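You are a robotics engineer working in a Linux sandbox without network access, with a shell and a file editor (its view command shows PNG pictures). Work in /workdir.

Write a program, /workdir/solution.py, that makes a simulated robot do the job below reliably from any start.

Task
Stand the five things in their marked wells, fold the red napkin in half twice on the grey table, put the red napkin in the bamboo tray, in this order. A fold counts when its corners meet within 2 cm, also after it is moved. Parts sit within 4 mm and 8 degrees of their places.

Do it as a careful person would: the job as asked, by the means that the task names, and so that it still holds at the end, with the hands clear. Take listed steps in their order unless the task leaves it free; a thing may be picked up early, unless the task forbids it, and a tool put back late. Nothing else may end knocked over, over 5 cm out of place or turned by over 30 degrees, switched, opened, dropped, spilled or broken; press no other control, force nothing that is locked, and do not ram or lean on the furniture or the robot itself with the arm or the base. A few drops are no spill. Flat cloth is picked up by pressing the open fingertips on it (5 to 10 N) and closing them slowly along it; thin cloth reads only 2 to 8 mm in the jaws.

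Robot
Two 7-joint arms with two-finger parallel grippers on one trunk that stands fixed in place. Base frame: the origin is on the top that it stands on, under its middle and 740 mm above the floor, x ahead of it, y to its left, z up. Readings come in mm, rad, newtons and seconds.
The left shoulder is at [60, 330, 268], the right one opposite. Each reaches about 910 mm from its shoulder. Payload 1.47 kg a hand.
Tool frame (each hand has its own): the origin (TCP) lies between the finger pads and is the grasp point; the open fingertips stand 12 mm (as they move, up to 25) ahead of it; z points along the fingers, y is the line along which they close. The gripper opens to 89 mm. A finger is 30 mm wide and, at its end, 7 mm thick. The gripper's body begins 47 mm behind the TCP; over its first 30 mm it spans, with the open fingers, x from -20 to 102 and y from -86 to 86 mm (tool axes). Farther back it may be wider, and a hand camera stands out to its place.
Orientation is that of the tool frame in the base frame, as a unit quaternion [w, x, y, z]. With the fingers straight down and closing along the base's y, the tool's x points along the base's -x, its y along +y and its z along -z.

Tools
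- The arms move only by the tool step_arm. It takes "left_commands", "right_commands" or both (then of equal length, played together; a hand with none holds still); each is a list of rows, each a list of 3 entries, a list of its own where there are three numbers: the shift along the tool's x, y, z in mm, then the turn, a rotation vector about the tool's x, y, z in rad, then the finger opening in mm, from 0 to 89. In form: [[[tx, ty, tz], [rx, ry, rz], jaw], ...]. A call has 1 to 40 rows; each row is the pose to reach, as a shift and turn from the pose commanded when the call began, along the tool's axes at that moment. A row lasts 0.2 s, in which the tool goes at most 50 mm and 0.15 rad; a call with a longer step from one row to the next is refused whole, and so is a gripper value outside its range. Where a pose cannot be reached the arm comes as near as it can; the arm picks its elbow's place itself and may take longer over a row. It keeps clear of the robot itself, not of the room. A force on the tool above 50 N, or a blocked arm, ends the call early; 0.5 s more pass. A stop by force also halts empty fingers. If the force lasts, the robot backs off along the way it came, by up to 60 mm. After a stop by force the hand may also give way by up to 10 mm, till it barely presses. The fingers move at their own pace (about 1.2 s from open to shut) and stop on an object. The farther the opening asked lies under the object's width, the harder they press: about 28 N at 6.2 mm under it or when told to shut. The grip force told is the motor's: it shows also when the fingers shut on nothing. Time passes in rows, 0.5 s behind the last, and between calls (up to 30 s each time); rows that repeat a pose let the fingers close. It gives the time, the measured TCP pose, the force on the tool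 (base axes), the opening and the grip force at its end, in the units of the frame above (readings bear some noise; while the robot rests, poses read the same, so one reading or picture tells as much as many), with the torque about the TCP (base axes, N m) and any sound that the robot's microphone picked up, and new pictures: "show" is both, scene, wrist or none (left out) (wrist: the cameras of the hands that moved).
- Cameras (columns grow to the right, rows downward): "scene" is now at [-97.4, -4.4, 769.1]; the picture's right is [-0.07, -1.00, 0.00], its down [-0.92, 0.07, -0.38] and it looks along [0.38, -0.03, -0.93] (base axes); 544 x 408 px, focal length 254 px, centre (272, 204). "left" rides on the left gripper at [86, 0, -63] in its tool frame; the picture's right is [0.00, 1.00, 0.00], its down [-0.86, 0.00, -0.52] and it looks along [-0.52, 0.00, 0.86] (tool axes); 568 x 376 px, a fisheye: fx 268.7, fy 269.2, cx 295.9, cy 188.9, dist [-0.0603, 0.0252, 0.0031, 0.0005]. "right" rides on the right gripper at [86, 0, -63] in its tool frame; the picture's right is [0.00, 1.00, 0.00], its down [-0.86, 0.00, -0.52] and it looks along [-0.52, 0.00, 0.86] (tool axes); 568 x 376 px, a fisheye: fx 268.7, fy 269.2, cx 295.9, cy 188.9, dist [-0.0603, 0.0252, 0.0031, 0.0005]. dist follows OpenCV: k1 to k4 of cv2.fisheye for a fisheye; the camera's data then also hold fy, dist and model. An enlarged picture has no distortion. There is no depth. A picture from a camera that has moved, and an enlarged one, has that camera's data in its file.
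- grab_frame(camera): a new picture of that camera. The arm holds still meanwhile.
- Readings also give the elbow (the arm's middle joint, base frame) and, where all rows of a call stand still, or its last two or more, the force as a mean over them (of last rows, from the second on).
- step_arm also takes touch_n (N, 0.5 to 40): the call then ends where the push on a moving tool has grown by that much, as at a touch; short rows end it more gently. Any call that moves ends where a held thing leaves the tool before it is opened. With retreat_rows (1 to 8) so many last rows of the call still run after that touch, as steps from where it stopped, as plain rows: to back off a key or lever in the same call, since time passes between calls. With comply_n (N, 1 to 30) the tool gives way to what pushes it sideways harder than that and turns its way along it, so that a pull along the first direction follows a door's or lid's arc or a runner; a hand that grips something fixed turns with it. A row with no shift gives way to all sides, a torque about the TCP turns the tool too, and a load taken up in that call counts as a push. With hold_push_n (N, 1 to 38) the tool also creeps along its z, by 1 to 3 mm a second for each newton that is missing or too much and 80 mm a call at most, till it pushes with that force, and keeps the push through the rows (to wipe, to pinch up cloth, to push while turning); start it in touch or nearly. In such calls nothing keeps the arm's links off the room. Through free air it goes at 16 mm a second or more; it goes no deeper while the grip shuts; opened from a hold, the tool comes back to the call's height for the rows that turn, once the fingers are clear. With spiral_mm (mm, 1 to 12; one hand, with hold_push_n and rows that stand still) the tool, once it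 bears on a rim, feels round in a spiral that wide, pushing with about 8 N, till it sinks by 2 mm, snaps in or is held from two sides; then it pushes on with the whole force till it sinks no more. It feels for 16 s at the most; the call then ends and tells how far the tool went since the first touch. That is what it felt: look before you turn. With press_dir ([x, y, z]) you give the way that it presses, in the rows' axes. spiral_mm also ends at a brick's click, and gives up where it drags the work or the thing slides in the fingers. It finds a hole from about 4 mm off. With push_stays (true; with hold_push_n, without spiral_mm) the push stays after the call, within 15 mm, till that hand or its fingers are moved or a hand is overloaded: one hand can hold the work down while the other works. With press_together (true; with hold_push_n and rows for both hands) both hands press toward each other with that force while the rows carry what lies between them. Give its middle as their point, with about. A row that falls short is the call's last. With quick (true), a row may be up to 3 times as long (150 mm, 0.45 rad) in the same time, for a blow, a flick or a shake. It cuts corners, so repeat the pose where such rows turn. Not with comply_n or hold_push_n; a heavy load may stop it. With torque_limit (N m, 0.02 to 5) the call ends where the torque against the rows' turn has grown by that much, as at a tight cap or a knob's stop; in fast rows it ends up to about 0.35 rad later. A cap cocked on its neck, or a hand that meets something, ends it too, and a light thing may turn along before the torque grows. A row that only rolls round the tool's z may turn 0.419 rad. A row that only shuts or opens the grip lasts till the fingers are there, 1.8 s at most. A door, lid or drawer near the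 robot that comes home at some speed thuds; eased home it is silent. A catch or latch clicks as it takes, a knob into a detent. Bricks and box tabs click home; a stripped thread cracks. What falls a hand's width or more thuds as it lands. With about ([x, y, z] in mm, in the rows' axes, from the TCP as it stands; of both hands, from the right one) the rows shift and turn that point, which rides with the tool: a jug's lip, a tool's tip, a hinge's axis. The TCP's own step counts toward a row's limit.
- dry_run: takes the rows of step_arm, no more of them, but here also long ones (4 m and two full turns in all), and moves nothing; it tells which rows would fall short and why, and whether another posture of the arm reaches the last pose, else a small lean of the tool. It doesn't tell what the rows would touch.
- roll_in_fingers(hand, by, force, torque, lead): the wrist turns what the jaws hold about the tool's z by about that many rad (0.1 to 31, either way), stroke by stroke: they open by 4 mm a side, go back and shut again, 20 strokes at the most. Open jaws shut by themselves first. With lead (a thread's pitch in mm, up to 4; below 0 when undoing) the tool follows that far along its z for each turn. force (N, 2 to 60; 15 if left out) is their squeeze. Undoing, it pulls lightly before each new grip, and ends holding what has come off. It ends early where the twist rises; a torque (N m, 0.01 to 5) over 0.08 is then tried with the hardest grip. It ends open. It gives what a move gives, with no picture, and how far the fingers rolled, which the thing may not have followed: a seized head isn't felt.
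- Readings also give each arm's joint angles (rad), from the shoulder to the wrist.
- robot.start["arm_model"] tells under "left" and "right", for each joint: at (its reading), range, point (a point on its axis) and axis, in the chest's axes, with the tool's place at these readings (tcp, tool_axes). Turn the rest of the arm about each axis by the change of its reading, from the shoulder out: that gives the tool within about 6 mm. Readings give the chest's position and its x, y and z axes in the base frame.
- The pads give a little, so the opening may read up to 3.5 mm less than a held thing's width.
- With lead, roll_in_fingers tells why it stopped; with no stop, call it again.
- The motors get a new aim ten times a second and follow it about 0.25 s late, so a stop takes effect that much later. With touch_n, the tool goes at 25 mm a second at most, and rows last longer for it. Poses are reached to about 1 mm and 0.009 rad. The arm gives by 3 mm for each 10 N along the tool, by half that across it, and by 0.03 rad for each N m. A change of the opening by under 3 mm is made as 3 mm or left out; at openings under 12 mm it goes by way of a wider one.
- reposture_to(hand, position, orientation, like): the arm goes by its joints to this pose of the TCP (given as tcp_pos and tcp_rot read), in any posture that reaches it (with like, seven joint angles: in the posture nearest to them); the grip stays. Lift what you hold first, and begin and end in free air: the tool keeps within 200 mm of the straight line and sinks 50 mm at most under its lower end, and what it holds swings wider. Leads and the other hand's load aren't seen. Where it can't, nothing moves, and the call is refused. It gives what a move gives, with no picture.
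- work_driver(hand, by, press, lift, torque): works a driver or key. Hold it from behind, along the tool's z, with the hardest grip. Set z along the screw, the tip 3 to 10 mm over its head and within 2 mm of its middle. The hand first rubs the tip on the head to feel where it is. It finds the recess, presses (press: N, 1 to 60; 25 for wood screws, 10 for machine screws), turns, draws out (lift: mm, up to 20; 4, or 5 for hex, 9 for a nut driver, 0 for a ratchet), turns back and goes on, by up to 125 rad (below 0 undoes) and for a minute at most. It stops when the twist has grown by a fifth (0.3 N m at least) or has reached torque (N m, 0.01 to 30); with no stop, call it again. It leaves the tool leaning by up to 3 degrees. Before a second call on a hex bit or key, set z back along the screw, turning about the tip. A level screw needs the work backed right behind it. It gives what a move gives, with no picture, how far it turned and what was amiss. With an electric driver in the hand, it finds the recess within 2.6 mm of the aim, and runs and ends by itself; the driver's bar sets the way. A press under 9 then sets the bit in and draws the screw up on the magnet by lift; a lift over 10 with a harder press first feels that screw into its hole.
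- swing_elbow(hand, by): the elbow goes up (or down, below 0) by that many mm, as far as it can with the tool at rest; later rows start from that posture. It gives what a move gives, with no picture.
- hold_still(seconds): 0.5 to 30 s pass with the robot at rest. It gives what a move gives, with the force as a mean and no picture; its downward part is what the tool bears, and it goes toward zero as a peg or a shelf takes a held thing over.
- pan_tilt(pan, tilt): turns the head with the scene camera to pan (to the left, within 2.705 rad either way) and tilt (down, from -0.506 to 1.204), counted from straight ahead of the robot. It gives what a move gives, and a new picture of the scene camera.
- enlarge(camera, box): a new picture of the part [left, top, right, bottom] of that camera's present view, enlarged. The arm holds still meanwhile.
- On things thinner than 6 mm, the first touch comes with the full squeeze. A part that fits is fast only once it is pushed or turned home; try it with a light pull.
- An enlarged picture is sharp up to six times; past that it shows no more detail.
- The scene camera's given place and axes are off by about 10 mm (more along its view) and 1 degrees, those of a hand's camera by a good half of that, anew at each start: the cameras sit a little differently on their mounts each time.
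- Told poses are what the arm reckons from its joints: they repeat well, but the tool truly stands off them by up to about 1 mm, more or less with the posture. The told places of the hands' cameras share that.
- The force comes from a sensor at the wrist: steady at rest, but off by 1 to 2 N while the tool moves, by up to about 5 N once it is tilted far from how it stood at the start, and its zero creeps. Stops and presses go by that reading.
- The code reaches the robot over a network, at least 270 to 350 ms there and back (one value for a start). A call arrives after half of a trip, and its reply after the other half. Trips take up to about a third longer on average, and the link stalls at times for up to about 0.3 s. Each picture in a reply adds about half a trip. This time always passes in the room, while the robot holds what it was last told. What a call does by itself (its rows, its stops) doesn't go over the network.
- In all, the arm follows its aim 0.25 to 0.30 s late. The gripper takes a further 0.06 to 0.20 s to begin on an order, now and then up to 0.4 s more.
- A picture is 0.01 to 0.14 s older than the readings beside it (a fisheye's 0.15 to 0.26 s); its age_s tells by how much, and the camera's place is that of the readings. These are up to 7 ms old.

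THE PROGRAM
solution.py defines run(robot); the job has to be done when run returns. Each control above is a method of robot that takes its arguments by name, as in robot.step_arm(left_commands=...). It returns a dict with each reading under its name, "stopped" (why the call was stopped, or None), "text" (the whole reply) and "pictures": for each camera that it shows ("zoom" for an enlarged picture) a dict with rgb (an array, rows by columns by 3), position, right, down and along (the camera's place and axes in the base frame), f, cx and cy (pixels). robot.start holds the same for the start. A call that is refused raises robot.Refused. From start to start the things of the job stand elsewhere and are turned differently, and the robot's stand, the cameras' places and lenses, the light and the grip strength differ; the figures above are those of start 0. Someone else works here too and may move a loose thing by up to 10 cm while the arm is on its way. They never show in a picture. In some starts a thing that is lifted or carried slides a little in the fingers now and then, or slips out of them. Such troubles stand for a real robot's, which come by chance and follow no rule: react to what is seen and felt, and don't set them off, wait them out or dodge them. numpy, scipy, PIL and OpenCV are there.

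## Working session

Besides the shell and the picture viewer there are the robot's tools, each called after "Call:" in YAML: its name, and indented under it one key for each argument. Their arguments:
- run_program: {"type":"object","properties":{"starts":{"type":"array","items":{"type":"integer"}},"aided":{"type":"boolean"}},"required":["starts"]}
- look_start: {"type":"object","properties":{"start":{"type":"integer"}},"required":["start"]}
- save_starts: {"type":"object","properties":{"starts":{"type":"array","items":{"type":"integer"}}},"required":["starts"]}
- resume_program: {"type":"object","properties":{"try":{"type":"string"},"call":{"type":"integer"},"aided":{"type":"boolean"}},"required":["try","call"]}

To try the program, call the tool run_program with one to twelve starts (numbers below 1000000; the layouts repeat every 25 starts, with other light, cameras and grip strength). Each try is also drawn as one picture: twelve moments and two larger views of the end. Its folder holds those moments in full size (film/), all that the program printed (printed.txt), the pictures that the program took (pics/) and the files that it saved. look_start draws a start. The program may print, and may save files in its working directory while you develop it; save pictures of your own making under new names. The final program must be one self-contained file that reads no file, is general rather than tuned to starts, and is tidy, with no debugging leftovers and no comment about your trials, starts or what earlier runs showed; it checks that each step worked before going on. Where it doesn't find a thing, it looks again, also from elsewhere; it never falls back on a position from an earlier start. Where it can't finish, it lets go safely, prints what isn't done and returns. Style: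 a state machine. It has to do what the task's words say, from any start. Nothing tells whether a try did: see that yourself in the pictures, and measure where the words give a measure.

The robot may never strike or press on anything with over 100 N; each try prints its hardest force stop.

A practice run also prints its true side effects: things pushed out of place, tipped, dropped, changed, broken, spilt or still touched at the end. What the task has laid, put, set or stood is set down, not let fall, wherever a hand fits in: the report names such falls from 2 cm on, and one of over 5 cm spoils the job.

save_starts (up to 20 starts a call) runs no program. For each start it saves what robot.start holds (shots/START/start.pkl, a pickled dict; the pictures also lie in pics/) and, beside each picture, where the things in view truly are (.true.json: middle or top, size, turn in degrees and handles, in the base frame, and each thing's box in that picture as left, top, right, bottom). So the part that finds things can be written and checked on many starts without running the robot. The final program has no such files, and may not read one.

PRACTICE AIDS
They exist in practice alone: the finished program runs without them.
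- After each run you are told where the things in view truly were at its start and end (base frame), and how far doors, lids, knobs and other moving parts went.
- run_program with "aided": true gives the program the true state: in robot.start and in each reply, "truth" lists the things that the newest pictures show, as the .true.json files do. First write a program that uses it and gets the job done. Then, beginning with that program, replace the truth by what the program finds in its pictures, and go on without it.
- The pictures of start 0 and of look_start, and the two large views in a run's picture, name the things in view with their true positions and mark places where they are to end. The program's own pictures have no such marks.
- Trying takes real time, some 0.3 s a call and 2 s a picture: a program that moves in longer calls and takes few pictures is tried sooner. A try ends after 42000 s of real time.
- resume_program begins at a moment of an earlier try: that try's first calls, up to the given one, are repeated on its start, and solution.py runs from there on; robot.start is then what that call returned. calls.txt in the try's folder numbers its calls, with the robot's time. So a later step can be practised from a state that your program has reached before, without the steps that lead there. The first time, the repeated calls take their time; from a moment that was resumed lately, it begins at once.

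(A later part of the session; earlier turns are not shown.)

```bash
cd /workdir && cat src/a_motion.py
```

```text
from collections import Counter
from dataclasses import dataclass, replace
from functools import lru_cache
from itertools import combinations, islice, permutations, product

import cv2
import numpy as np
from scipy.optimize import least_squares
from scipy.spatial.transform import Rotation

PI = np.pi
HANDS = ("left", "right")
UP = np.array([0.0, 0.0, 1.0])

# Lengths are in mm and angles in rad, in the base frame. A hand's pose is the array
# [x, y, z, heading, pitch, roll]: heading is the way its camera side faces. A positive pitch
# swings the fingers from straight down toward that way, a positive roll to the left of it.

WALL_X = -115.0         # no part of an arm's axis goes farther back than this
FOOT_ROOM = 74.0        # the hand stays this far from the axis of an arm's foot
FINGERTIP = 23.5        # nearly shut fingertips stand this far ahead of the TCP
GIVE = 0.3              # of an arm along its tool, for each newton
HOVER = 170.0           # at this height a hand is clear of all that stands on the table
LEFT_PARK = np.array([0, -0.1, -0.8, 2.0, 0, 1.3, -2.0])    # joint angles, clear of the tray


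class Trouble(Exception):
    """A step did not work out."""


# ---------------------------------------------------------------- geometry

def unit(angle):
    return np.array([np.cos(angle), np.sin(angle)])


def angle_of(vector):
    return float(np.arctan2(vector[1], vector[0]))


def wrap(angle):
    return (angle + PI) % (2 * PI) - PI


def length(vector):
    return np.linalg.norm(vector, axis=-1)


def turned(points, angle):
    """Plane points turned about the origin."""
    c, s = np.cos(angle), np.sin(angle)
    return np.asarray(points) @ np.array([[c, s], [-s, c]])


def at_height(points, z):
    points = np.asarray(points, float)
    return np.concatenate([points, np.zeros(points.shape[:-1] + (1,)) + z], axis=-1)


def ring(count):
    return unit(np.arange(count) * 2 * PI / count).T


def matrix_of(rotvec):
    return cv2.Rodrigues(np.asarray(rotvec, float))[0]


def rotvec_of(matrix):
    return Rotation.from_matrix(matrix).as_rotvec()


def pose_of(xy, z, heading, pitch=0.0, roll=0.0):
    return np.array([xy[0], xy[1], z, heading, pitch, roll], float)


def axes_of(pose):
    """The tool's axes as the columns of a matrix."""
    (c, s), (cp, sp), (cr, sr) = unit(pose[3:]).T
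    pitched = np.array([[cp * c, s, sp * c], [cp * s, -c, sp * s], [sp, 0.0, -cp]])
    return pitched @ [[1, 0, 0], [0, cr, -sr], [0, sr, cr]]


def raised(pose, by):
    return pose + [0, 0, by, 0, 0, 0]


def hovering(pose):
    return raised(pose, max(0.0, HOVER - pose[2]))


def shifted(pose, by):
    return pose + [by[0], by[1], 0, 0, 0, 0]


def steps_between(start, goal, stride, turn=0.14):
    """Poses from after start up to goal, at most stride and turn apart."""
    change = goal - start
    count = int(np.ceil(max(length(change[:3]) / stride, length(change[3:]) / turn, 1)))
    return [start + change * (i + 1) / count for i in range(count)]


def finger_length(opening):
    """How far the fingertips stand ahead of the TCP."""
    return FINGERTIP - 11.5 * (opening / 89) ** 2.6


@lru_cache
def hand_points(opening):
    """Points all over the fingers, knuckles, camera and the body's near end, in the tool frame."""
    half = opening / 2
    parts = [((-15, 15), (half, half + 8), (6, FINGERTIP)),
             ((-15, 15), (half, half + 13), (-20, 5)),
             ((-15, 15), (half, half + 20), (-33, -20)),
             ((-15, 15), (half, half + 32), (-47, -34)),
             ((-20, 20), (0, max(half + 42, 60)), (-77, -47)),
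             ((30, 102), (0, 22), (-85, -45)),
             ((-42, 42), (0, 55), (-140, -80))]
    points = []
    for part in parts:
        lines = [np.linspace(a, b, int(np.ceil((b - a) / 11)) + 1) for a, b in part]
        points.append(np.stack(np.meshgrid(*lines), -1).reshape(-1, 3))
    points = np.vstack(points)
    return np.vstack([points, points * [1, -1, 1]])


def paced(starts, goals, stride):
    """Straight tracks of equal length that bring each hand through its goals, all in step."""
    tracks = {hand: [starts[hand]] for hand in goals}
    for stage in zip(*goals.values()):
        count = max(len(steps_between(track[-1], goal, stride)) for track, goal in zip(tracks.values(), stage))
        for track, goal in zip(tracks.values(), stage):
            track += list(np.linspace(track[-1], goal, count + 1)[1:])
    return {hand: track[1:] for hand, track in tracks.items()}


# ---------------------------------------------------------------- arms

HAND_BALLS = np.array([[0, 0, 0, 25], [0, 28, -55, 32], [0, -28, -55, 32], [70, 0, -65, 36],
                       [0, 0, -110, 48], [0, 0, -180, 48]])     # middle and radius, in the tool frame


def room_between(one, other):
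    """The least room between two sets of balls."""
    return (length(one[:, None, :3] - other[:, :3]) - one[:, 3:] - other[:, 3]).min()


class Arm:
    """Kinematics of one arm, to foresee where its joints and its elbow will go."""

    def __init__(self, model, chest):
        self.zero = np.array(model["at"])
        self.low, self.high = np.array(model["range"]).T
        self.points = np.array(model["point"]) + chest
        self.axes = np.array(model["axis"]) / length(model["axis"])[:, None]
        self.tcp = np.array(model["tcp"]) + chest
        self.tool = np.array(model["tool_axes"]).T
        self.foot = self.points[0, :2]

    def forward(self, joints):
        """The TCP, the tool's axes, and a point and the direction of each joint's axis."""
        turn, shift = np.eye(3), np.zeros(3)
        points, axes = np.empty((7, 3)), np.empty((7, 3))
        for i in range(7):
            points[i], axes[i] = turn @ self.points[i] + shift, turn @ self.axes[i]
            step = matrix_of(axes[i] * (joints[i] - self.zero[i]))
            turn, shift = step @ turn, step @ (shift - points[i]) + points[i]
        return turn @ self.tcp + shift, turn @ self.tool, points, axes

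    def solve(self, pose, joints, free=np.ones(7), rounds=10):
        """Joint angles for the pose by least change of the free joints, or None."""
        want, usable = axes_of(pose), free
        for _ in range(rounds):
            tcp, tool, points, axes = self.forward(joints)
            error = np.r_[(pose[:3] - tcp) / 300, cv2.Rodrigues(want @ tool.T)[0].ravel()]
            if np.abs(error).max() < 2e-3:
                return joints
            jacobian = np.vstack([np.cross(axes, tcp - points).T / 300, axes.T]) * usable
            change = jacobian.T @ np.linalg.solve(jacobian @ jacobian.T + 1e-4 * np.eye(6), error)
            wanted = joints + change / max(1.0, 2 * np.abs(change).max())
            joints = np.clip(wanted, self.low + 0.05, self.high - 0.05)
            usable = usable * (joints == wanted)
        return None

    def is_sound(self, joints):
        """Whether there is such a posture and its elbow is off the wall."""
        return joints is not None and self.forward(joints)[2][2:5, 0].min() > WALL_X

    def posture(self, pose):
        """Joint angles for the pose with the elbow as straight up as it can be, or None."""
        wrist = pose[:3] - 247 * axes_of(pose)[:, 2]
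        bearing, side = angle_of(wrist[:2] - self.foot), np.sign(self.axes[0, 2])
        seed = np.array([side * bearing, 0, 0, 2.0, 0, 1.1, side * wrap(bearing - pose[3])])
        joints = self.solve(pose, seed, np.array([1, 1, 0, 1, 1, 1, 1]), 30)
        joints = self.solve(pose, seed, rounds=30) if joints is None else joints
        return joints if self.is_sound(joints) else None

    def follow(self, joints, poses):
        """Joint angles after the poses are followed in turn; None if that is unsound."""
        for pose in poses:
            joints = self.solve(pose, joints)
            if not self.is_sound(joints):
                return None
        return joints

    def meets_wall(self, joints, poses):
        """Whether following the poses would swing the elbow back toward the wall."""
        limit = min(WALL_X - 20, self.forward(joints)[2][2:5, 0].min() - 5)
        for pose in poses:
            joints = self.solve(pose, joints)
            if joints is None or self.forward(joints)[2][2:5, 0].min() < limit:
                return joints is not None
        return False

    def foot_room(self, pose, opening):
        """How near the hand comes to the axis of its own arm's foot."""
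        return length((hand_points(opening) @ axes_of(pose).T + pose[:3])[:, :2] - self.foot).min()

    def balls(self, joints):
        """Balls that fill the arm and its hand, as rows of middle and radius."""
        tcp, tool, points, _ = self.forward(joints)
        links = [np.linspace(points[a], points[b], 6) for a, b in ((1, 3), (3, 5))]
        column = np.linspace(at_height(self.foot, 0), points[1], 5)
        return np.vstack([np.c_[np.vstack([column, *links]), np.full(17, 48)],
                          np.c_[HAND_BALLS[:, :3] @ tool.T + tcp, HAND_BALLS[:, 3]]])

    def elbow_lean(self, joints):
        """How far the elbow stands beside the upright plane through shoulder and wrist."""
        points = self.forward(joints)[2][:, :2] - self.foot
        return abs(turned(points[3], -angle_of(points[4]))[1])


class Rig:
    """The robot's controls in terms of poses in the base frame."""

    def __init__(self, robot):
        self.robot = robot
        self.reading = robot.start
        chest = np.array(robot.start["chest position"])
        self.arms = {hand: Arm(robot.start["arm_model"][hand], chest) for hand in HANDS}
        self.jaw = {hand: min(89.0, self.gap(hand)) for hand in HANDS}
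        self.aim = {hand: self.measured(hand) for hand in HANDS}
        self.fix = {camera: np.zeros(6) for camera in HANDS + ("scene",)}

    def gap(self, hand):
        return float(self.reading[hand + "_finger_gap"])

    def force(self, hand):
        return np.array(self.reading[hand + "_force"], float)

    def joints(self, hand):
        return np.array(self.reading[hand + "_joint angles"], float)

    def measured(self, hand):
        w, x, y, z = self.reading[hand + "_tcp_rot"]
        return (np.array(self.reading[hand + "_tcp_pos"], float),
                Rotation.from_quat([x, y, z, w]).as_matrix())

    def pose(self, hand):
        """The pose last commanded."""
        place, axes = self.aim[hand]
        return np.r_[place, angle_of(axes[:, 0]), np.arcsin(axes[2, 0]), np.arctan2(-axes[2, 1], -axes[2, 2])]

    def rows(self, hand, poses, jaws):
        place, axes = self.aim[hand]
        return [[(axes.T @ (pose[:3] - place)).tolist(),
                 rotvec_of(axes.T @ axes_of(pose)).tolist(), float(jaw)]
                for pose, jaw in zip(poses, jaws)]

    def play(self, tracks, jaws=None, **options):
        """Plays a list of poses for each hand, together. Returns why it stopped, or None.

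        jaws gives a hand one opening, or one for each pose.
        """
        if any(self.arms[hand].meets_wall(self.joints(hand), poses) for hand, poses in tracks.items()):
            return "an elbow would meet the wall"
        count = max(len(poses) for poses in tracks.values())
        jaws = {hand: np.zeros(count) + (jaws or {}).get(hand, self.jaw[hand]) for hand in tracks}
        first = 0
        while first < count:
            last = min(count, first + 40)
            while max(abs(poses[last - 1][3] - poses[first][3]) for poses in tracks.values()) > 2.7:
                last -= 1
            commands = {hand + "_commands": self.rows(hand, poses[first:last], jaws[hand][first:last])
                        for hand, poses in tracks.items()}
            self.reading = self.robot.step_arm(**commands, **options)
            stopped = self.reading["stopped"]
            for hand, poses in tracks.items():
                self.jaw[hand] = float(jaws[hand][last - 1])
                self.aim[hand] = poses[last - 1][:3].copy(), axes_of(poses[last - 1])
                if "hold_push_n" in options and not stopped:
                    self.aim[hand][0][2] = self.measured(hand)[0][2] - GIVE * self.force(hand)[2]
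                elif stopped or self.lag(hand) > 6:
                    self.aim[hand] = self.measured(hand)
            if stopped:
                return stopped
            first = last
        return None

    def lag(self, hand):
        return float(length(self.measured(hand)[0] - self.aim[hand][0]))

    def lines(self, goals, stride=45.0):
        """Tracks in straight lines through each hand's goals, turning the short way to the first."""
        starts = {hand: self.pose(hand) for hand in goals}
        for hand, start in starts.items():
            start[3] = goals[hand][0][3] + wrap(start[3] - goals[hand][0][3])
        return paced(starts, goals, stride)

    def move(self, goals, stride=45.0, jaw=None):
        """Moves the hands in straight lines through their goals, and checks that they arrive."""
        stopped = self.play(self.lines(goals, stride), None if jaw is None else dict.fromkeys(goals, jaw))
        if stopped or any(length(self.measured(hand)[0] - poses[-1][:3]) > 6 for hand, poses in goals.items()):
            raise Trouble(stopped or "a hand fell short of its goal")

    def feel(self, goals, stride, force):
        """Moves the hands slowly toward their goals. Returns whether they met something."""
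        return bool(self.play(self.lines(goals, stride), touch_n=force))

    def set_jaws(self, hands, opening):
        self.play({hand: [self.pose(hand)] for hand in hands}, dict.fromkeys(hands, opening))

    def reaches(self, goals):
        """Whether the robot itself finds each hand's goals in reach, taken in turn."""
        commands = {hand + "_commands": self.rows(hand, poses, [self.jaw[hand]] * len(poses))
                    for hand, poses in goals.items()}
        return "short" not in self.robot.dry_run(**commands)["text"]

    def can_follow(self, hand, goals):
        """Whether an arm can take its hand through the goals from its present posture, and stay sound."""
        poses = self.lines({hand: goals})[hand]
        return self.arms[hand].follow(self.joints(hand), poses) is not None and self.reaches({hand: goals})

    def room_along(self, goals, obstacles):
        """The least room between the arms while the hands go through their goals.

        It is below zero where an arm cannot follow, or meets one of the balls given as obstacles.
        """
        tracks = paced({hand: poses[0] for hand, poses in goals.items()}, goals, 70)
        joints = {hand: self.arms[hand].posture(poses[0]) for hand, poses in goals.items()}
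        room = np.inf
        for stage in zip(*tracks.values()):
            for hand, pose in zip(tracks, stage):
                if joints[hand] is not None:
                    joints[hand] = self.arms[hand].follow(joints[hand], [pose])
                if joints[hand] is None:
                    return -np.inf
            arms = [self.arms[hand].balls(joints[hand]) for hand in joints]
            room = min([room] + [room_between(*pair) for pair in combinations(arms, 2)])
            if room < 0 or room_between(np.vstack(arms), obstacles) < 0:
                return -np.inf
        return room

    def repose(self, hand, joints):
        """Brings an arm into a posture by its joints, through free air."""
        place, axes = self.arms[hand].forward(joints)[:2]
        x, y, z, w = Rotation.from_matrix(axes).as_quat()
        try:
            self.reading = self.robot.reposture_to(hand=hand, position=place.tolist(),
                                                   orientation=[w, x, y, z], like=joints.tolist())
        except self.robot.Refused as refusal:
            raise Trouble(f"the {hand} arm cannot change its posture: {refusal}")
        self.aim[hand] = place, axes
        if self.reading["stopped"] or self.lag(hand) > 6:
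            self.aim[hand] = self.measured(hand)
            raise Trouble(f"the {hand} arm did not arrive")

    def park_left(self):
        """Takes the left arm out of the way; where no way is found, from a little farther to the left."""
        for attempts_left in (3, 2, 1, 0) if np.abs(self.joints("left") - LEFT_PARK).max() > 0.3 else ():
            try:
                return self.repose("left", LEFT_PARK)
            except Trouble:
                if not attempts_left:
                    raise
                self.play(self.lines({"left": [self.pose("left") + (15, 90, 40, 0, 0, 0)]}))

    def route(self, hand, goal):
        """A straight way to the goal that keeps the arm sound and its elbow up, or None."""
        arm, poses = self.arms[hand], self.lines({hand: [goal]})[hand]
        joints = arm.follow(self.joints(hand), poses)
        return poses if joints is not None and arm.elbow_lean(joints) < 90 else None

    def travel(self, hand, goal, jaw=None):
        """Takes an empty hand to a pose in free air: straight if it can, else by its joints."""
        poses = self.route(hand, goal)
        if poses is None or self.play({hand: poses}, None if jaw is None else {hand: jaw}) \
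                or length(self.measured(hand)[0] - goal[:3]) > 6:
            joints = self.arms[hand].posture(goal)
            if joints is None:
                raise Trouble(f"the {hand} hand cannot reach its goal")
            self.repose(hand, joints)
            if jaw is not None and abs(jaw - self.gap(hand)) > 2:
                self.set_jaws([hand], jaw)

    def look(self, camera, around=None):
        """A new picture at rest: the whole view, or enlarged so that it just holds the points."""
        self.reading = self.robot.hold_still(seconds=0.5)
        if around is None:
            picture = self.robot.grab_frame(camera=camera)["pictures"][camera]
        else:
            whole = self.foreseen(camera)
            pixels = whole.project(np.asarray(around, float))
            size = np.array(whole.rgb.shape[1::-1])
            box = np.r_[np.clip(pixels.min(0), 0, size - 20), np.clip(pixels.max(0) + 1, 20, size)]
            picture = self.robot.enlarge(camera=camera, box=[int(v) for v in box])["pictures"]["zoom"]
        return View(picture, self.fix[camera], self.hand_of(camera))

    def hand_of(self, camera):
        return (*self.measured(camera), self.gap(camera)) if camera in HANDS else None

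    def foreseen(self, camera):
        """The camera's view from where it is now, with the picture taken at the start."""
        picture = dict(self.robot.start["pictures"][camera])
        if camera in HANDS:
            place, axes = self.measured(camera)
            picture["position"] = place + axes @ CAMERA_PLACE
            picture["right"], picture["down"], picture["along"] = CAMERA_AXES @ axes.T
        return View(picture, self.fix[camera])
```

```bash
cd /workdir && cat src/d_cloth.py; cat dev/t22.py; cat dev/t33.py; cat dev/sub.py
```

```text
# ---------------------------------------------------------------- the napkin

CLOTH_PLAN = Plan((20, -520), (560, 480), 1.0)
OUTLINE_STEP = 2.0
SIDE = 332.0            # of the open napkin
LAYER = 1.0             # what the jaws read for each layer of it


def redness_of(view):
    """Above zero where a pixel has the napkin's colour; yellow and brown stay below."""
    shades = shades_of(view)
    return shades[..., 1] + np.minimum(shades[..., 2], 0.1)


def evenly(loop, step):
    """A closed line, drawn anew with points about step apart."""
    loop = np.vstack([loop, loop[:1]])
    run = np.r_[0, np.cumsum(length(np.diff(loop, axis=0)))]
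    stops = np.linspace(0, run[-1], int(run[-1] / step), endpoint=False)
    return np.stack([np.interp(stops, run, loop[:, k]) for k in (0, 1)], -1)


def area_of(loop):
    """The area within a closed line; below zero if it runs clockwise."""
    return cv2.contourArea(np.asarray(loop, np.float32), True)


def red_patches(view, z):
    """1 for each cell of the plan that shows the napkin's colour at that height."""
    red = CLOTH_PLAN.draw(view, redness_of(view) * view.open_part(), z)
    level = np.clip(0.45 * cv2.dilate(red, np.ones((7, 7))), 0.17, 0.6)
    return cv2.morphologyEx((red > level).astype(np.uint8), cv2.MORPH_CLOSE, np.ones((3, 3)))


def has_moved(view, outline, height):
    """Whether the napkin, at most that high, shows well beyond the outline that it had."""
    outside = np.ones(CLOTH_PLAN.places.shape[:2], np.uint8)
    cv2.fillPoly(outside, [CLOTH_PLAN.pixel_of(outline).round().astype(np.int32)], 0)
    distance, places = cv2.distanceTransform(outside, cv2.DIST_L2, 3), CLOTH_PLAN.places
    rays = [places + (view.place[:2] - places) * z / view.place[2] for z in np.linspace(0, height, 4)]
    beyond = np.min([cv2.remap(distance, CLOTH_PLAN.pixel_of(ray).astype(np.float32), None, 1) for ray in rays], 0)
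    return np.sum(red_patches(view, 0.0) & (beyond > 8) & (beyond < 60)) > 600


def napkin_outline(view, z=1.0):
    """The outline of the largest red patch at that height, anticlockwise, or None."""
    loops = cv2.findContours(red_patches(view, z), cv2.RETR_EXTERNAL, cv2.CHAIN_APPROX_NONE)[0]
    loop = max(loops, key=cv2.contourArea, default=None)
    if loop is None or cv2.contourArea(loop) < 8000:
        return None
    loop = evenly(CLOTH_PLAN.place_of(loop[:, 0]), OUTLINE_STEP)
    return loop if area_of(loop) > 0 else loop[::-1]


def fit_line(points):
    """A point on the best line, its direction from the first point on, and the points' scatter."""
    middle = points.mean(0)
    way = np.linalg.svd(points - middle, full_matrices=False)[2][0]
    way = way * np.sign(way @ (points[-1] - points[0]))
    return middle, way, float(np.std((points - middle) @ [-way[1], way[0]]))


def crossing(one, other):
    """Where two lines meet, each given as a point and a direction."""
    along = np.linalg.lstsq(np.array([one[1], -other[1]]).T, other[0] - one[0], rcond=None)[0]
    return one[0] + along[0] * one[1]


def distances(points, loop):
    return length(points[:, None] - loop).min(1)


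@dataclass
class Tip:
    """A place where the outline juts out. trust is 1 for a flat, square corner of the cloth."""
    place: np.ndarray
    edges: dict     # the ways in which the outline runs on (1) and back (-1) from it
    trust: float
    index: int      # in the outline


def tips_of(outline, others):
    """The outline's tips. The outlines from other views part from it where the cloth is raised."""
    before, after = outline - np.roll(outline, 10, 0), np.roll(outline, -10, 0) - outline
    bend = wrap(np.arctan2(after[:, 1], after[:, 0]) - np.arctan2(before[:, 1], before[:, 0]))
    tips = []
    while len(tips) < 8 and bend.max() > 0.3:
        best = bend.argmax()
        near = np.roll(outline, 20 - best, 0)[:41]
        bend[np.arange(best - 20, best + 21) % len(bend)] = 0
        arrival, departure = fit_line(near[:17]), fit_line(near[-17:])
        skew = wrap(angle_of(departure[1]) - angle_of(arrival[1])) - PI / 2
        bluntness = distances(crossing(arrival, departure)[None], near)[0]
        parallax = np.mean([distances(near[10:31], other).mean() for other in others])
        doubts = np.array([skew / 0.3, bluntness / 5, max(arrival[2], departure[2]) / 1.2, parallax / 2])
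        place = crossing(arrival, departure) if bluntness < 6 else near[20]
        edges = {1: angle_of(departure[1]), -1: angle_of(-arrival[1])}
        tips.append(Tip(place, edges, 1 / (1 + doubts @ doubts / 2), best))
    return tips


def stretch(outline, first, second):
    """The part of the outline from one tip on to another."""
    return np.roll(outline, -first.index, 0)[:(second.index - first.index) % len(outline)]


def likely_edges(outline, tips):
    """Pairs of tips, in their order on the outline; those most like the ends of one edge come first."""
    def likeness(pair):
        run = len(stretch(outline, *pair)) * OUTLINE_STEP
        return np.sqrt(pair[0].trust * pair[1].trust) * (0.05 + 1 / (1 + ((run - SIDE) / 30) ** 2))

    pairs = [pair for pair in permutations(tips, 2) if 170 < length(pair[0].place - pair[1].place) < SIDE + 15]
    return sorted(pairs, key=likeness, reverse=True)


def smooth_sides(outline, tips):
    """Pairs of tips between which a whole side of the napkin lies straight, with the next sides
    running off square. Each comes with how far the outline strays from that."""
    sides = []
    for first, second in permutations(tips, 2):
        run = second.place - first.place
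        if abs(length(run) - SIDE) < 16 and len(stretch(outline, first, second)) * OUTLINE_STEP < 1.2 * SIDE:
            inward = turned(run, PI / 2) / 4
            bends = (first.place + inward, first.place, second.place, second.place + inward)
            stray = distances(np.vstack([np.linspace(a, b, 12) for a, b in zip(bends, bends[1:])]), outline).max()
            sides.append((stray + abs(length(run) - SIDE) / 2, first, second))
    return [side for side in sides if side[0] < 24]


def square_of(outline):
    """The four corners, anticlockwise, of the four-sided figure that best fits the outline,
    and how far the outline strays from it."""
    box = cv2.boxPoints(cv2.minAreaRect(outline.astype(np.float32))).astype(float)
    corners = box if area_of(box) > 0 else box[::-1]
    for _ in range(2):
        ends = [length(outline - corner).argmin() for corner in corners]
        sides = [np.roll(outline, -a, 0)[:(b - a) % len(outline)] for a, b in zip(ends, np.roll(ends, -1))]
        if min(len(side) for side in sides) < 25:
            return corners, np.inf
        lines = [fit_line(side[3:-3]) for side in sides]
        corners = np.array([crossing(lines[i - 1], lines[i]) for i in range(4)])
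    frame = evenly(corners, OUTLINE_STEP)
    return corners, max(distances(outline, frame).max(), distances(frame, outline).max())


def lies_open(outline, slack=0.0):
    """Whether the outline is the whole napkin's, with no corner turned in."""
    corners, stray = square_of(outline)
    sides = length(corners - np.roll(corners, 1, 0))
    return stray < 11 + slack and distances(corners, outline).max() < 7 + slack and np.abs(sides - SIDE).max() < 12 + slack


def middle_lines(outline, tips):
    """The ends of the lines that halve the napkin, measured off from sides that lie smooth; the surest first."""
    half, found = int(SIDE / 2 / OUTLINE_STEP), []
    for _, first, second in smooth_sides(outline, tips):
        sides = (np.roll(outline[::-1], first.index, 0)[:half + 15], np.roll(outline, -second.index, 0)[:half + 15])
        lines = [fit_line(points[3:-3]) for points in (stretch(outline, first, second), *sides)]
        flaws = np.array([(length(second.place - first.place) - SIDE) / 12,
                          *[line[2] / 3 for line in lines], *[lines[0][1] @ line[1] / 0.12 for line in lines[1:]],
                          *[0.25 / tip.trust for tip in (first, second)]])
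        ends = [side[np.abs(length(side - tip.place) - SIDE / 2).argmin()]
                for side, tip in zip(sides, (first, second))]
        if np.abs(flaws).max() < 1:
            found.append((flaws @ flaws, np.array(ends)))
    return [ends for _, ends in sorted(found, key=lambda entry: entry[0])]


def folded_corners(outline, folds):
    """The outline's corners if it has the shape that so many folds give, or None.

    The first two are the right and the left end of the short side that lies farthest ahead.
    A front side that droops over the table's edge is put where it would lie if it were level.
    """
    corners, stray = square_of(outline)
    sides = length(corners - np.roll(corners, -1, 0))
    if stray > 12 or np.abs(np.sort(sides) - np.array([1, 1, 3 - folds, 3 - folds]) * SIDE / 2 - 2).max() > 14:
        return None
    corners = np.roll(corners, -max(range(4), key=lambda i: (corners[i] + corners[i - 3])[0] * (sides[i] < 250)), 0)
    runs = corners[:2] - corners[:1:-1]
    corners[:2] += runs * np.maximum((SIDE / folds + 1) / length(runs) - 1, 0)[:, None]
    return corners


def edges_at(outline, corner):
    """The x and the y at which the outline's two edges run close by a corner."""
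    near, far = np.abs(outline - corner).T, np.abs(outline - corner).T[::-1]
    parts = [line[mask] for line, mask in zip(outline.T, (near < 22) & (far > near + 6) & (far < 45))]
    if min(len(part) for part in parts) < 4:
        raise Trouble("the napkin's corner is not where it was seen")
    return np.array([np.median(part) for part in parts])
# offline: which spread is planned for each surveyed state
exec(open('dev/lib.py').read())
class Fake:
    start=S0; Refused=RuntimeError
ims=[]; P=Plan((110,-330),(530,130),2.0)
for d in load(sys.argv[1]):
    if not eval(sys.argv[2]): continue
    s=int(d['run'].split('start')[1]); job=Job(Fake()); job.front=500.6; job.tray=np.array([300.5,things(s)['bamboo tray']['centre'][1] if 'bamboo tray' in things(s) else 270,0.])
    a,o,b=d['outlines']; job.outline=o; job.tips=tips_of(o,(a,b)); job.areas=[area_of(o)]; t0=time.time()
    if lies_open(o): plan=next((w for e in middle_lines(o,job.tips) for w in job.safe_ways(halvings(e,job.free_limit()-205))),None); what='fold'
    else: plan=next(job.ways_to_spread(),None); what='one' if plan and len(plan.pinches)==1 else 'none' if not plan else ('edge' if plan.course.way==PI else 'y')+('F' if any(1 for _,*p in smooth_sides(o,job.tips) for q in side_spreadings(*p,job.front,job.free_limit()) if q.widest==plan.widest) else 'R')
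    v=view(d['view']); im=np.ascontiguousarray(np.clip(P.draw(v,v.rgb,1.0)[::-1,::-1]*1.25,0,255)); px=lambda p:tuple(int(a) for a in (np.array(im.shape[1::-1])-1-P.pixel_of(p[:2])))
    if plan:
        for h,p in plan.pinches.items():
            for sg in (-1,1):
                c=p[:2]+sg*25*unit(p[3]+PI/2); cv2.line(im,px(c-15*unit(p[3])),px(c+15*unit(p[3])),(0,255,255) if h=='left' else (0,0,255),2)
        print(d['run'][-2:],d['k'],what,'way',round(plan.course.way,1),[round(p[3]%(2*PI),1) for p in plan.pinches.values()],[round(x[0]) for x in smooth_sides(o,job.tips)],'apart',round(plan.apart),round(plan.widest),f'{time.time()-t0:.1f}s')
    for c in d['true']: cv2.circle(im,px(c),2,(0,255,0),-1)
    cv2.putText(im,f"{d['run'][-2:]} {d['k']} {what}",(2,12),0,0.4,(255,255,0),1); ims.append(im)
save(tile(ims,7))
exec(open('dev/lib.py').read())
class Fake:
    start=S0; Refused=RuntimeError
def rooms(plan):
    st=plan.stages(); J={h:ARMS[h].posture(st[0][h]) for h in HANDS}; out=[]
    for a,b in zip(st,st[1:]):
        r=999
        for stage in zip(*paced(a,{h:[b[h]] for h in HANDS},70).values()):
            for h,p in zip(HANDS,stage): J[h]=None if J[h] is None else ARMS[h].follow(J[h],[p])
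            if any(j is None for j in J.values()): return out+['N']
            r=min(r,room_between(*[ARMS[h].balls(J[h]) for h in HANDS]))
        out.append(round(r))
    return out
if __name__=='__main__':
  for d in load('pics/surv058.pkl'):
    if d['k'] or d['run'][-2:] not in ('t0','19','23'): continue
    a,o,b=d['outlines']; tips=tips_of(o,(a,b)); pair=likely_edges(o,tips)[0]; print(d['run'],[t.place.round() for t in pair])
    for inset in (95,55):
        for p in rough_spreadings(o,*pair,inset,500.6,100):
            for w in p.turned_hands():
                r=rooms(w)
                if 'N' not in r: print(inset,round(w.course.way,1),[float(round(x[3]%(2*PI),1)) for x in w.pinches.values()],round(w.apart),round(w.widest),r)
def sub(p,*pairs):
    p=p if '/' in p else [f for f in __import__('glob').glob('src/'+p+'_*.py')][0]
    s=open(p).read()
    for a,b in pairs:
        assert s.count(a)==1,(p,a,s.count(a))
        s=s.replace(a,b)
    open(p,'w').write(s)
```

```bash
cd /workdir && cat dev/lib.py; grep -n -i "force\|stopp" runs/058_start15/calls.log | head -20; tail -30 runs/058_start15/log.txt
```

```text
import pickle,json,time,glob,sys
for f in sorted(glob.glob('src/*.py')): exec(open(f).read())
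np.set_printoptions(precision=2, suppress=True, linewidth=170)
def load(p): return pickle.load(open(p,'rb'))
def things(s):
    th={}
    for c in ['scene','left','right']:
        for t in json.load(open(f'shots/{s%25}/pics/000_{c}.true.json'))['things']: th.setdefault(t['name'],t)
    return th
def view(d,fix=None): return View(d['picture'],d['fix'] if fix is None else fix,d['hand'])
def save(im,name='a'): cv2.imwrite(f'pics/{name}.png',np.clip(im,0,255).astype('u1')[:,:,::-1])
def tile(ims,cols):
    H=max(i.shape[0] for i in ims);W=max(i.shape[1] for i in ims)
    ims=[np.pad(i,((0,H-i.shape[0]),(0,W-i.shape[1]),(0,0))) for i in ims]
    while len(ims)%cols: ims.append(ims[0]*0)
    return np.vstack([np.hstack(ims[i:i+cols]) for i in range(0,len(ims),cols)])
S0=load('shots/0/start.pkl'); ARMS={h:Arm(S0['arm_model'][h],np.array(S0['chest position'])) for h in HANDS}

def views_of(run):
    V=[d for f in sorted(glob.glob(f'runs/{run}/views*.pkl')) for d in load(f)]
    for d in V:
        if d['picture']['rgb'].ndim<3: d['picture']['rgb']=cv2.imdecode(d['picture']['rgb'],1)
    return V
35:35 step_arm {'right_commands': 12, 'touch_n': 3} real 414 t=69.8 |r [195.2, 246.4, 72.8] F[-0.2, -0.6, 0.0] gap 24.1 gf 21.5 stopped in row 12 (right hand): the force on the tool changed by as much as was asked; the commanded pose now lies on the row's line, as far along as the tool got
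36:      > stopped in row 12 (right hand): the force on the tool changed by as much as was asked; the commanded pose now lies on the row's line, as far along as the tool got
63:62 step_arm {'right_commands': 12, 'touch_n': 3} real 704 t=116.1 |r [193.6, 300.8, 79.2] F[-0.5, -0.7, -0.1] gap 56.9 gf 21.8 stopped in row 12 (right hand): the force on the tool changed by as much as was asked; the commanded pose now lies on the row's line, as far along as the tool got
64:      > stopped in row 12 (right hand): the force on the tool changed by as much as was asked; the commanded pose now lies on the row's line, as far along as the tool got
91:89 step_arm {'right_commands': 12, 'touch_n': 3} real 974 t=161.4 |r [194.1, 203.5, 76.9] F[-0.4, -1.0, -0.8] gap 33.1 gf 21.6 stopped in row 5 (right hand): the force on the tool changed by as much as was asked; the commanded pose now lies on the row's line, as far along as the tool got
92:      > stopped in row 5 (right hand): the force on the tool changed by as much as was asked; the commanded pose now lies on the row's line, as far along as the tool got
95:92 step_arm {'right_commands': 12, 'touch_n': 3} real 1011 t=165.3 |r [195.2, 204.0, 77.4] F[-0.6, -0.9, -0.1] gap 33.1 gf 21.3 stopped in row 5 (right hand): the force on the tool changed by as much as was asked; the commanded pose now lies on the row's line, as far along as the tool got
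96:      > stopped in row 5 (right hand): the force on the tool changed by as much as was asked; the commanded pose now lies on the row's line, as far along as the tool got
99:95 step_arm {'right_commands': 12, 'touch_n': 3} real 1046 t=169.3 |r [194.8, 205.0, 77.3] F[-0.3, -0.4, -0.2] gap 33.1 gf 21.2 stopped in row 5 (right hand): the force on the tool changed by as much as was asked; the commanded pose now lies on the row's line, as far along as the tool got
100:      > stopped in row 5 (right hand): the force on the tool changed by as much as was asked; the commanded pose now lies on the row's line, as far along as the tool got
103:98 step_arm {'right_commands': 12, 'touch_n': 3} real 1079 t=173.2 |r [192.3, 204.7, 77.6] F[-0.6, -0.9, 0.3] gap 33.1 gf 21.5 stopped in row 5 (right hand): the force on the tool changed by as much as was asked; the commanded pose now lies on the row's line, as far along as the tool got
104:      > stopped in row 5 (right hand): the force on the tool changed by as much as was asked; the commanded pose now lies on the row's line, as far along as the tool got
107:101 step_arm {'right_commands': 12, 'touch_n': 3} real 1107 t=177.1 |r [191.7, 203.8, 77.6] F[-0.6, -0.4, -0.4] gap 33.1 gf 21.8 stopped in row 5 (right hand): the force on the tool changed by as much as was asked; the commanded pose now lies on the row's line, as far along as the tool got
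108:      > stopped in row 5 (right hand): the force on the tool changed by as much as was asked; the commanded pose now lies on the row's line, as far along as the tool got
111:104 step_arm {'right_commands': 12, 'touch_n': 3} real 1138 t=181.0 |r [191.9, 202.0, 77.5] F[-0.5, -0.6, -0.2] gap 33.1 gf 21.2 stopped in row 5 (right hand): the force on the tool changed by as much as was asked; the commanded pose now lies on the row's line, as far along as the tool got
112:      > stopped in row 5 (right hand): the force on the tool changed by as much as was asked; the commanded pose now lies on the row's line, as far along as the tool got
115:107 step_arm {'right_commands': 12, 'touch_n': 3} real 1179 t=185.9 |r [195.5, 201.3, 64.0] F[-0.3, -0.8, -0.1] gap 33.1 gf 22.0 stopped in row 10 (right hand): the force on the tool changed by as much as was asked; the commanded pose now lies on the row's line, as far along as the tool got
116:      > stopped in row 10 (right hand): the force on the tool changed by as much as was asked; the commanded pose now lies on the row's line, as far along as the tool got
143:134 step_arm {'right_commands': 12, 'touch_n': 3} real 1464 t=231.9 |r [195.8, 152.6, 63.5] F[-0.8, -1.0, 0.2] gap 29.5 gf 21.1 stopped in row 12 (right hand): the force on the tool changed by as much as was asked; the commanded pose now lies on the row's line, as far along as the tool got
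144:      > stopped in row 12 (right hand): the force on the tool changed by as much as was asked; the commanded pose now lies on the row's line, as far along as the tool got
   TRUE [[474, -145, 1], [410, -233, 13], [252, -234, 1], [387, -74, 1]] 0.5 top 41.0 max 239.0
   square [[191, -279], [452, -328], [548, -184], [386, -23]] sides [322. 266. 174. 229.] stray 33.0 area 0.51 front 500.20000000000005
STATE spread 510.4 call 266
   pinch y {'left': ([247.0, -272.0], 0.8, 'corner', 2, 38), 'right': ([409.0, -300.0], -1.6, 'corner', 1, 68)}
   pinched [4.0, 3.6]
Trouble: stopped in row 1 (left hand): the arm was blocked (hand on the other arm); the commanded pose is now the measured one
STATE recover 540.8 call 277
STATE lay_down 540.8 call 277
   feel False [([233.2, -19.5, 41.6], 0.1, [2.4, -0.3, -0.3]), ([382.2, -30.3, 41.2], -0.3, [-3.0, 0.3, 0.7])]
STATE locate_tray 557.1 call 282
STATE feel_table_edge 573.8 call 288
STATE survey_napkin 573.8 call 288
   TRUE [[397, -74, 9], [384, -98, 1], [250, 13, 2], [304, -92, 1]] 0.23 top 49.0 max 174.0
   square [[203, 38], [252, -97], [445, -78], [429, 37]] sides [226. 144. 194. 116.] stray 26.4 area 0.23 front 500.20000000000005
STATE spread 585.4 call 297
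   pinch y {'right': ([413.0, 4.0], 7.4, 'corner', 0, 80)}
   pinched [4.3]
   feel False [([313.0, -388.9, 417.5], -2.4, [-0.2, -0.9, -0.8])]
STATE survey_napkin 626.7 call 310
   TRUE [[371, -83, 8], [373, -83, 9], [224, -175, 14], [307, -118, 1]] 0.26 top 48.0 max 175.0
   square [[178, -45], [202, -171], [342, -132], [394, 103]] sides [262. 129. 145. 241.] stray 67.0 area 0.27 front 500.20000000000005
STATE spread 642.0 call 320
   pinch y {'left': ([356.0, 19.0], 0.3, 'corner', 0, 104), 'right': ([320.0, -122.0], 6.8, 'corner', 3, 14)}
   pinched [2.9, 2.5]
   feel False [([224.2, -306.2, 346.9], -0.5, [-0.1, 0.3, -0.8]), ([425.7, -316.8, 349.1], -1.4, [-0.2, 0.3, -0.6])]
STATE survey_napkin 695.5 call 334
   TRUE [[267, -36, 8], [267, 73, 1], [424, -143, 11], [452, 21, 1]] 0.32 top 46.0 max 267.0
   square [[167, 21], [413, -148], [487, 58], [242, 53]] sides [ 82. 299. 220. 245.] stray 16.2 area 0.32 front 500.20000000000005
STATE spread 714.4 call 344
Not done: the napkin is not folded twice; the napkin is not in the tray.
```

```bash
cd /workdir && cat dev/log.py dev/fixed.py dev/trace.py dev/spy2.py; ls dev runs | tr '\n' ' '; nproc
```

```text
import sys, pickle, time, traceback
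np.set_printoptions(precision=2, suppress=True, linewidth=170)
class Logged:
    """dev wrapper: logs calls"""
    def __init__(s, robot):
        s.r = robot; s.start = robot.start; s.Refused = robot.Refused; s.n = 0; s.f = open('calls.log', 'w'); s.truth = robot.start.get('truth'); s.t0=time.time()
        if len(s.start.get('pictures', {})) < 3:
            s.start = dict(s.start); s.start['pictures'] = dict(pickle.load(open('/workdir/shots/0/start.pkl', 'rb'))['pictures'], **s.start.get('pictures', {}))
    nap = None
    def __getattr__(s, name):
        def call(**kw):
            r = getattr(s.r, name)(**kw); s.n += 1
            if r.get('truth'): s.truth = r['truth']
            o = {k: (len(v) if k.endswith('commands') else v) for k, v in kw.items() if k not in ('like', 'orientation')}
            line = f"{s.n} {name} {o} real {time.time()-s.t0:.0f}"
            if 'right_tcp_pos' in r:
                hs = [h for h in HANDS if h + '_commands' in kw or kw.get('hand') == h]
                line += f" t={r['clock']} " + ' '.join(f"|{h[0]} {r[h+'_tcp_pos']} F{r[h+'_force']} gap {r[h+'_finger_gap']} gf {r[h+'_grip_force']}" for h in hs) + f" {r['stopped']}"
            keys = ('clock','left_','right_','chest','head','left joints','right joints','left elbow','right elbow')
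            if name not in ('enlarge','grab_frame'):
                for l in r['text'].split('\n'):
                    if l and not l.startswith(keys) and 'every row is in reach' not in l: line += '\n      > ' + l[:330]
            print(line, file=s.f, flush=True)
            return r
        return call
    def true(s, name):
        for t in s.truth or []:
            if t['name'] == name: return t
def keep(name, obj):
    pickle.dump(obj, open(name + '.pkl', 'wb'))
VIEWS = []
_look = Rig.look
def look_logged(self, camera, around=None):
    v = _look(self, camera, around)
    VIEWS.append(dict(picture=dict(v.picture, rgb=cv2.imencode('.png', np.asarray(v.picture['rgb'], np.uint8))[1]), hand=v.hand, fix=self.fix[camera].copy(), camera=camera, truth=self.robot.truth, n=self.robot.n, tag=getattr(self, 'tag', '')))
    return v
Rig.look = look_logged
def dev_run(main):
    def run(robot):
        sys.stdout = open('log.txt', 'w', buffering=1)
        try: main(Logged(robot))
        except Exception: traceback.print_exc(file=sys.stdout)
        for i in range(0, len(VIEWS), 70): keep('views' + (str(i // 70) if i else ''), VIEWS[i:i + 70])
    return run
FIX = np.array([-0.6489991083952897, -0.5666983016593325, 4.95923738472077, -0.00046913073776190035, -0.0029383405060898673, -0.0033614319477180167]); TRAY_Y = 270
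# dev: traces states and key functions
def _wrap_state(name):
    f = getattr(Job, name)
    def g(self, *a):
        self.rig.tag = name; print('STATE', name, self.rig.reading['clock'], 'call', self.rig.robot.n)
        return f(self, *a)
    g.__name__ = name; setattr(Job, name, g)
for _n in 'recover locate_tray measure_wells survey_things pick carry place check_seat feel_table_edge survey_napkin spread fold_once slide_out fold_again stow check_tray lay_down stand_up take_back flick'.split():
    if hasattr(Job, _n): _wrap_state(_n)
_outl = Job.napkin_outlines
def _outl2(self, *a):
    o = _outl(self, *a); t = self.rig.robot.true('red napkin')
    if t:
        c = np.array(t['own_corners']); print('   TRUE', c.astype(int).tolist(), t['lies_open'], 'top', t['top_z'], 'max', length(c[:, None] - c).max().round())
    sq, stray = square_of(o[len(o) // 2]); print('   square', sq.round().astype(int).tolist(), 'sides', length(sq - np.roll(sq, 1, 0)).round(), 'stray', round(stray, 1), 'area', round(area_of(o[len(o) // 2]) / SIDE ** 2, 2), 'front', self.front)
    self.rig.robot.nap = t
    return o
Job.napkin_outlines = _outl2
_hold = take_hold
def take_hold(rig, plan):
    t = getattr(rig.robot, 'nap', None); pinches = plan.pinches
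    c = np.array(t['own_corners']) if isinstance(t, dict) else np.zeros((1, 3))
    print('   pinch', 'edge' if plan.course.way == PI else 'half' if plan.course.lean else 'y', {h: (p[:2].round().tolist(), float(round(p[3], 1)), 'corner', int(length(c[:, :2] - p[:2]).argmin()), round(length(c[:, :2] - p[:2]).min())) for h, p in pinches.items()})
    try: _hold(rig, plan)
    finally: print('   pinched', [rig.gap(h) for h in pinches])
_scoop = scoop_up
def scoop_up(rig, *a):
    try: return _scoop(rig, *a)
    finally: print('   scooped', [rig.gap(h) for h in HANDS])
_feel = Rig.feel
def _feel2(self, goals, *a):
    r = _feel(self, goals, *a)
    print('   feel', r, [(self.measured(h)[0].round(1).tolist(), float(round(self.measured(h)[0][2] - goals[h][-1][2], 1)), self.force(h).tolist()) for h in goals]); return r
Rig.feel = _feel2
_tt = trace_top
def trace_top(view, kind, place, floor, *a):
    r = _tt(view, kind, place, floor, *a); print('   top', kind.label, floor, None if r is None else r - place); return r
_ea = edges_at
def edges_at(o, c):
    r = _ea(o, c); print('   edges', c, r); return r
def main(robot):
    job = Job(robot)
    if 'VARY' in globals(): VARY(robot)
    if robot.start['clock'] > 5:
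        job.rig.fix['right'] = FIX; job.waiting = []; job.tray = np.array([300.5, TRAY_Y, 0.]); job.wells = {'x': 0}
        job.locate_tray = RESUME(job) if 'RESUME' in globals() else job.locate_tray
    job.run()
run = dev_run(main)
# dev: a scene picture of the hanging napkin
_feel3 = Rig.feel
def _feel4(self, goals, *a):
    r = _feel3(self, goals, *a)
    if getattr(self, 'tag', '') == 'spread' and self.measured('right')[0][0] > 490:
        p = self.robot.pan_tilt(pan=-0.1, tilt=0.8)['pictures']['scene']
        v = self.robot.enlarge(camera='scene', box=[202, 120, 342, 260])['pictures']['zoom']
        VIEWS.append(dict(picture=dict(v, rgb=cv2.imencode('.png', np.asarray(v['rgb'], np.uint8))[1]), n=self.robot.n, tag='hang'))
    return r
Rig.feel = _feel4
dev: base.py c1.py e1.py e2.py e3.py e4.py e5.py e6.py e7.py e8.py fix.py fixed.py hands.py k1.py k2.py k3.py k4.py kin.py lib.py lim.py log.py ly.py m.py mont.py outl.pkl p1.py pv.py pv2.py pv3.py q.py queue.txt show.sh spy.py spy2.py src_old src_old2 sub.py sum.py t1.py t10.py t11.py t12.py t13.py t14.py t2.py t20.py t21.py t22.py t23.py t24.py t25.py t26.py t27.py t28.py t29.py t3.py t30.py t31.py t32.py t33.py t4.py t5.py t6.py t7.py t8.py t9.py trace.py v1.py vw.py whole.py x.py y.py z.py zv.py  runs: 002_start1 004_start0 005_start0 006_start10 006_start15 006_start3 006_start7 007_start3 008_start7 009_start0 009_start1 009_start3 010_start15 011_start0 011_start11 011_start12 011_start14 011_start19 011_start2 011_start20 011_start22 011_start23 011_start24 011_start5 011_start8 012_start0 012_start14 012_start22 012_start5 013_start0 014_start0 014_start14 014_start22 014_start23 014_start5 014_start8 015_start0 015_start22 016_start5 017_start5 018_start5 019_start0 019_start1 019_start11 019_start13 019_start2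 019_start4 019_start6 019_start9 020_start0 021_start0 022_start0 023_start0 024_start0 025_start0 026_start0 027_start0 028_start0 029_start0 030_start0 031_start0 032_start0 033_start0 034_start0 035_start0 036_start0 037_start0 038_start0 039_start0 040_start0 041_start0 041_start11 041_start13 041_start14 041_start17 041_start19 041_start20 041_start3 041_start4 041_start9 042_start0 043_start0 044_start0 045_start0 046_start0 047_start0 048_start0 049_start0 050_start0 051_start0 052_start0 053_start0 054_start0 055_start0 056_start25 056_start26 056_start27 056_start28 056_start29 056_start30 056_start31 056_start32 056_start33 056_start34 057_start1 057_start11 057_start13 057_start2 057_start3 057_start4 057_start5 057_start6 057_start7 057_start8 058_start0 058_start10 058_start12 058_start13 058_start14 058_start15 058_start16 058_start17 058_start19 058_start20 058_start23 058_start9 059_start5 2
```

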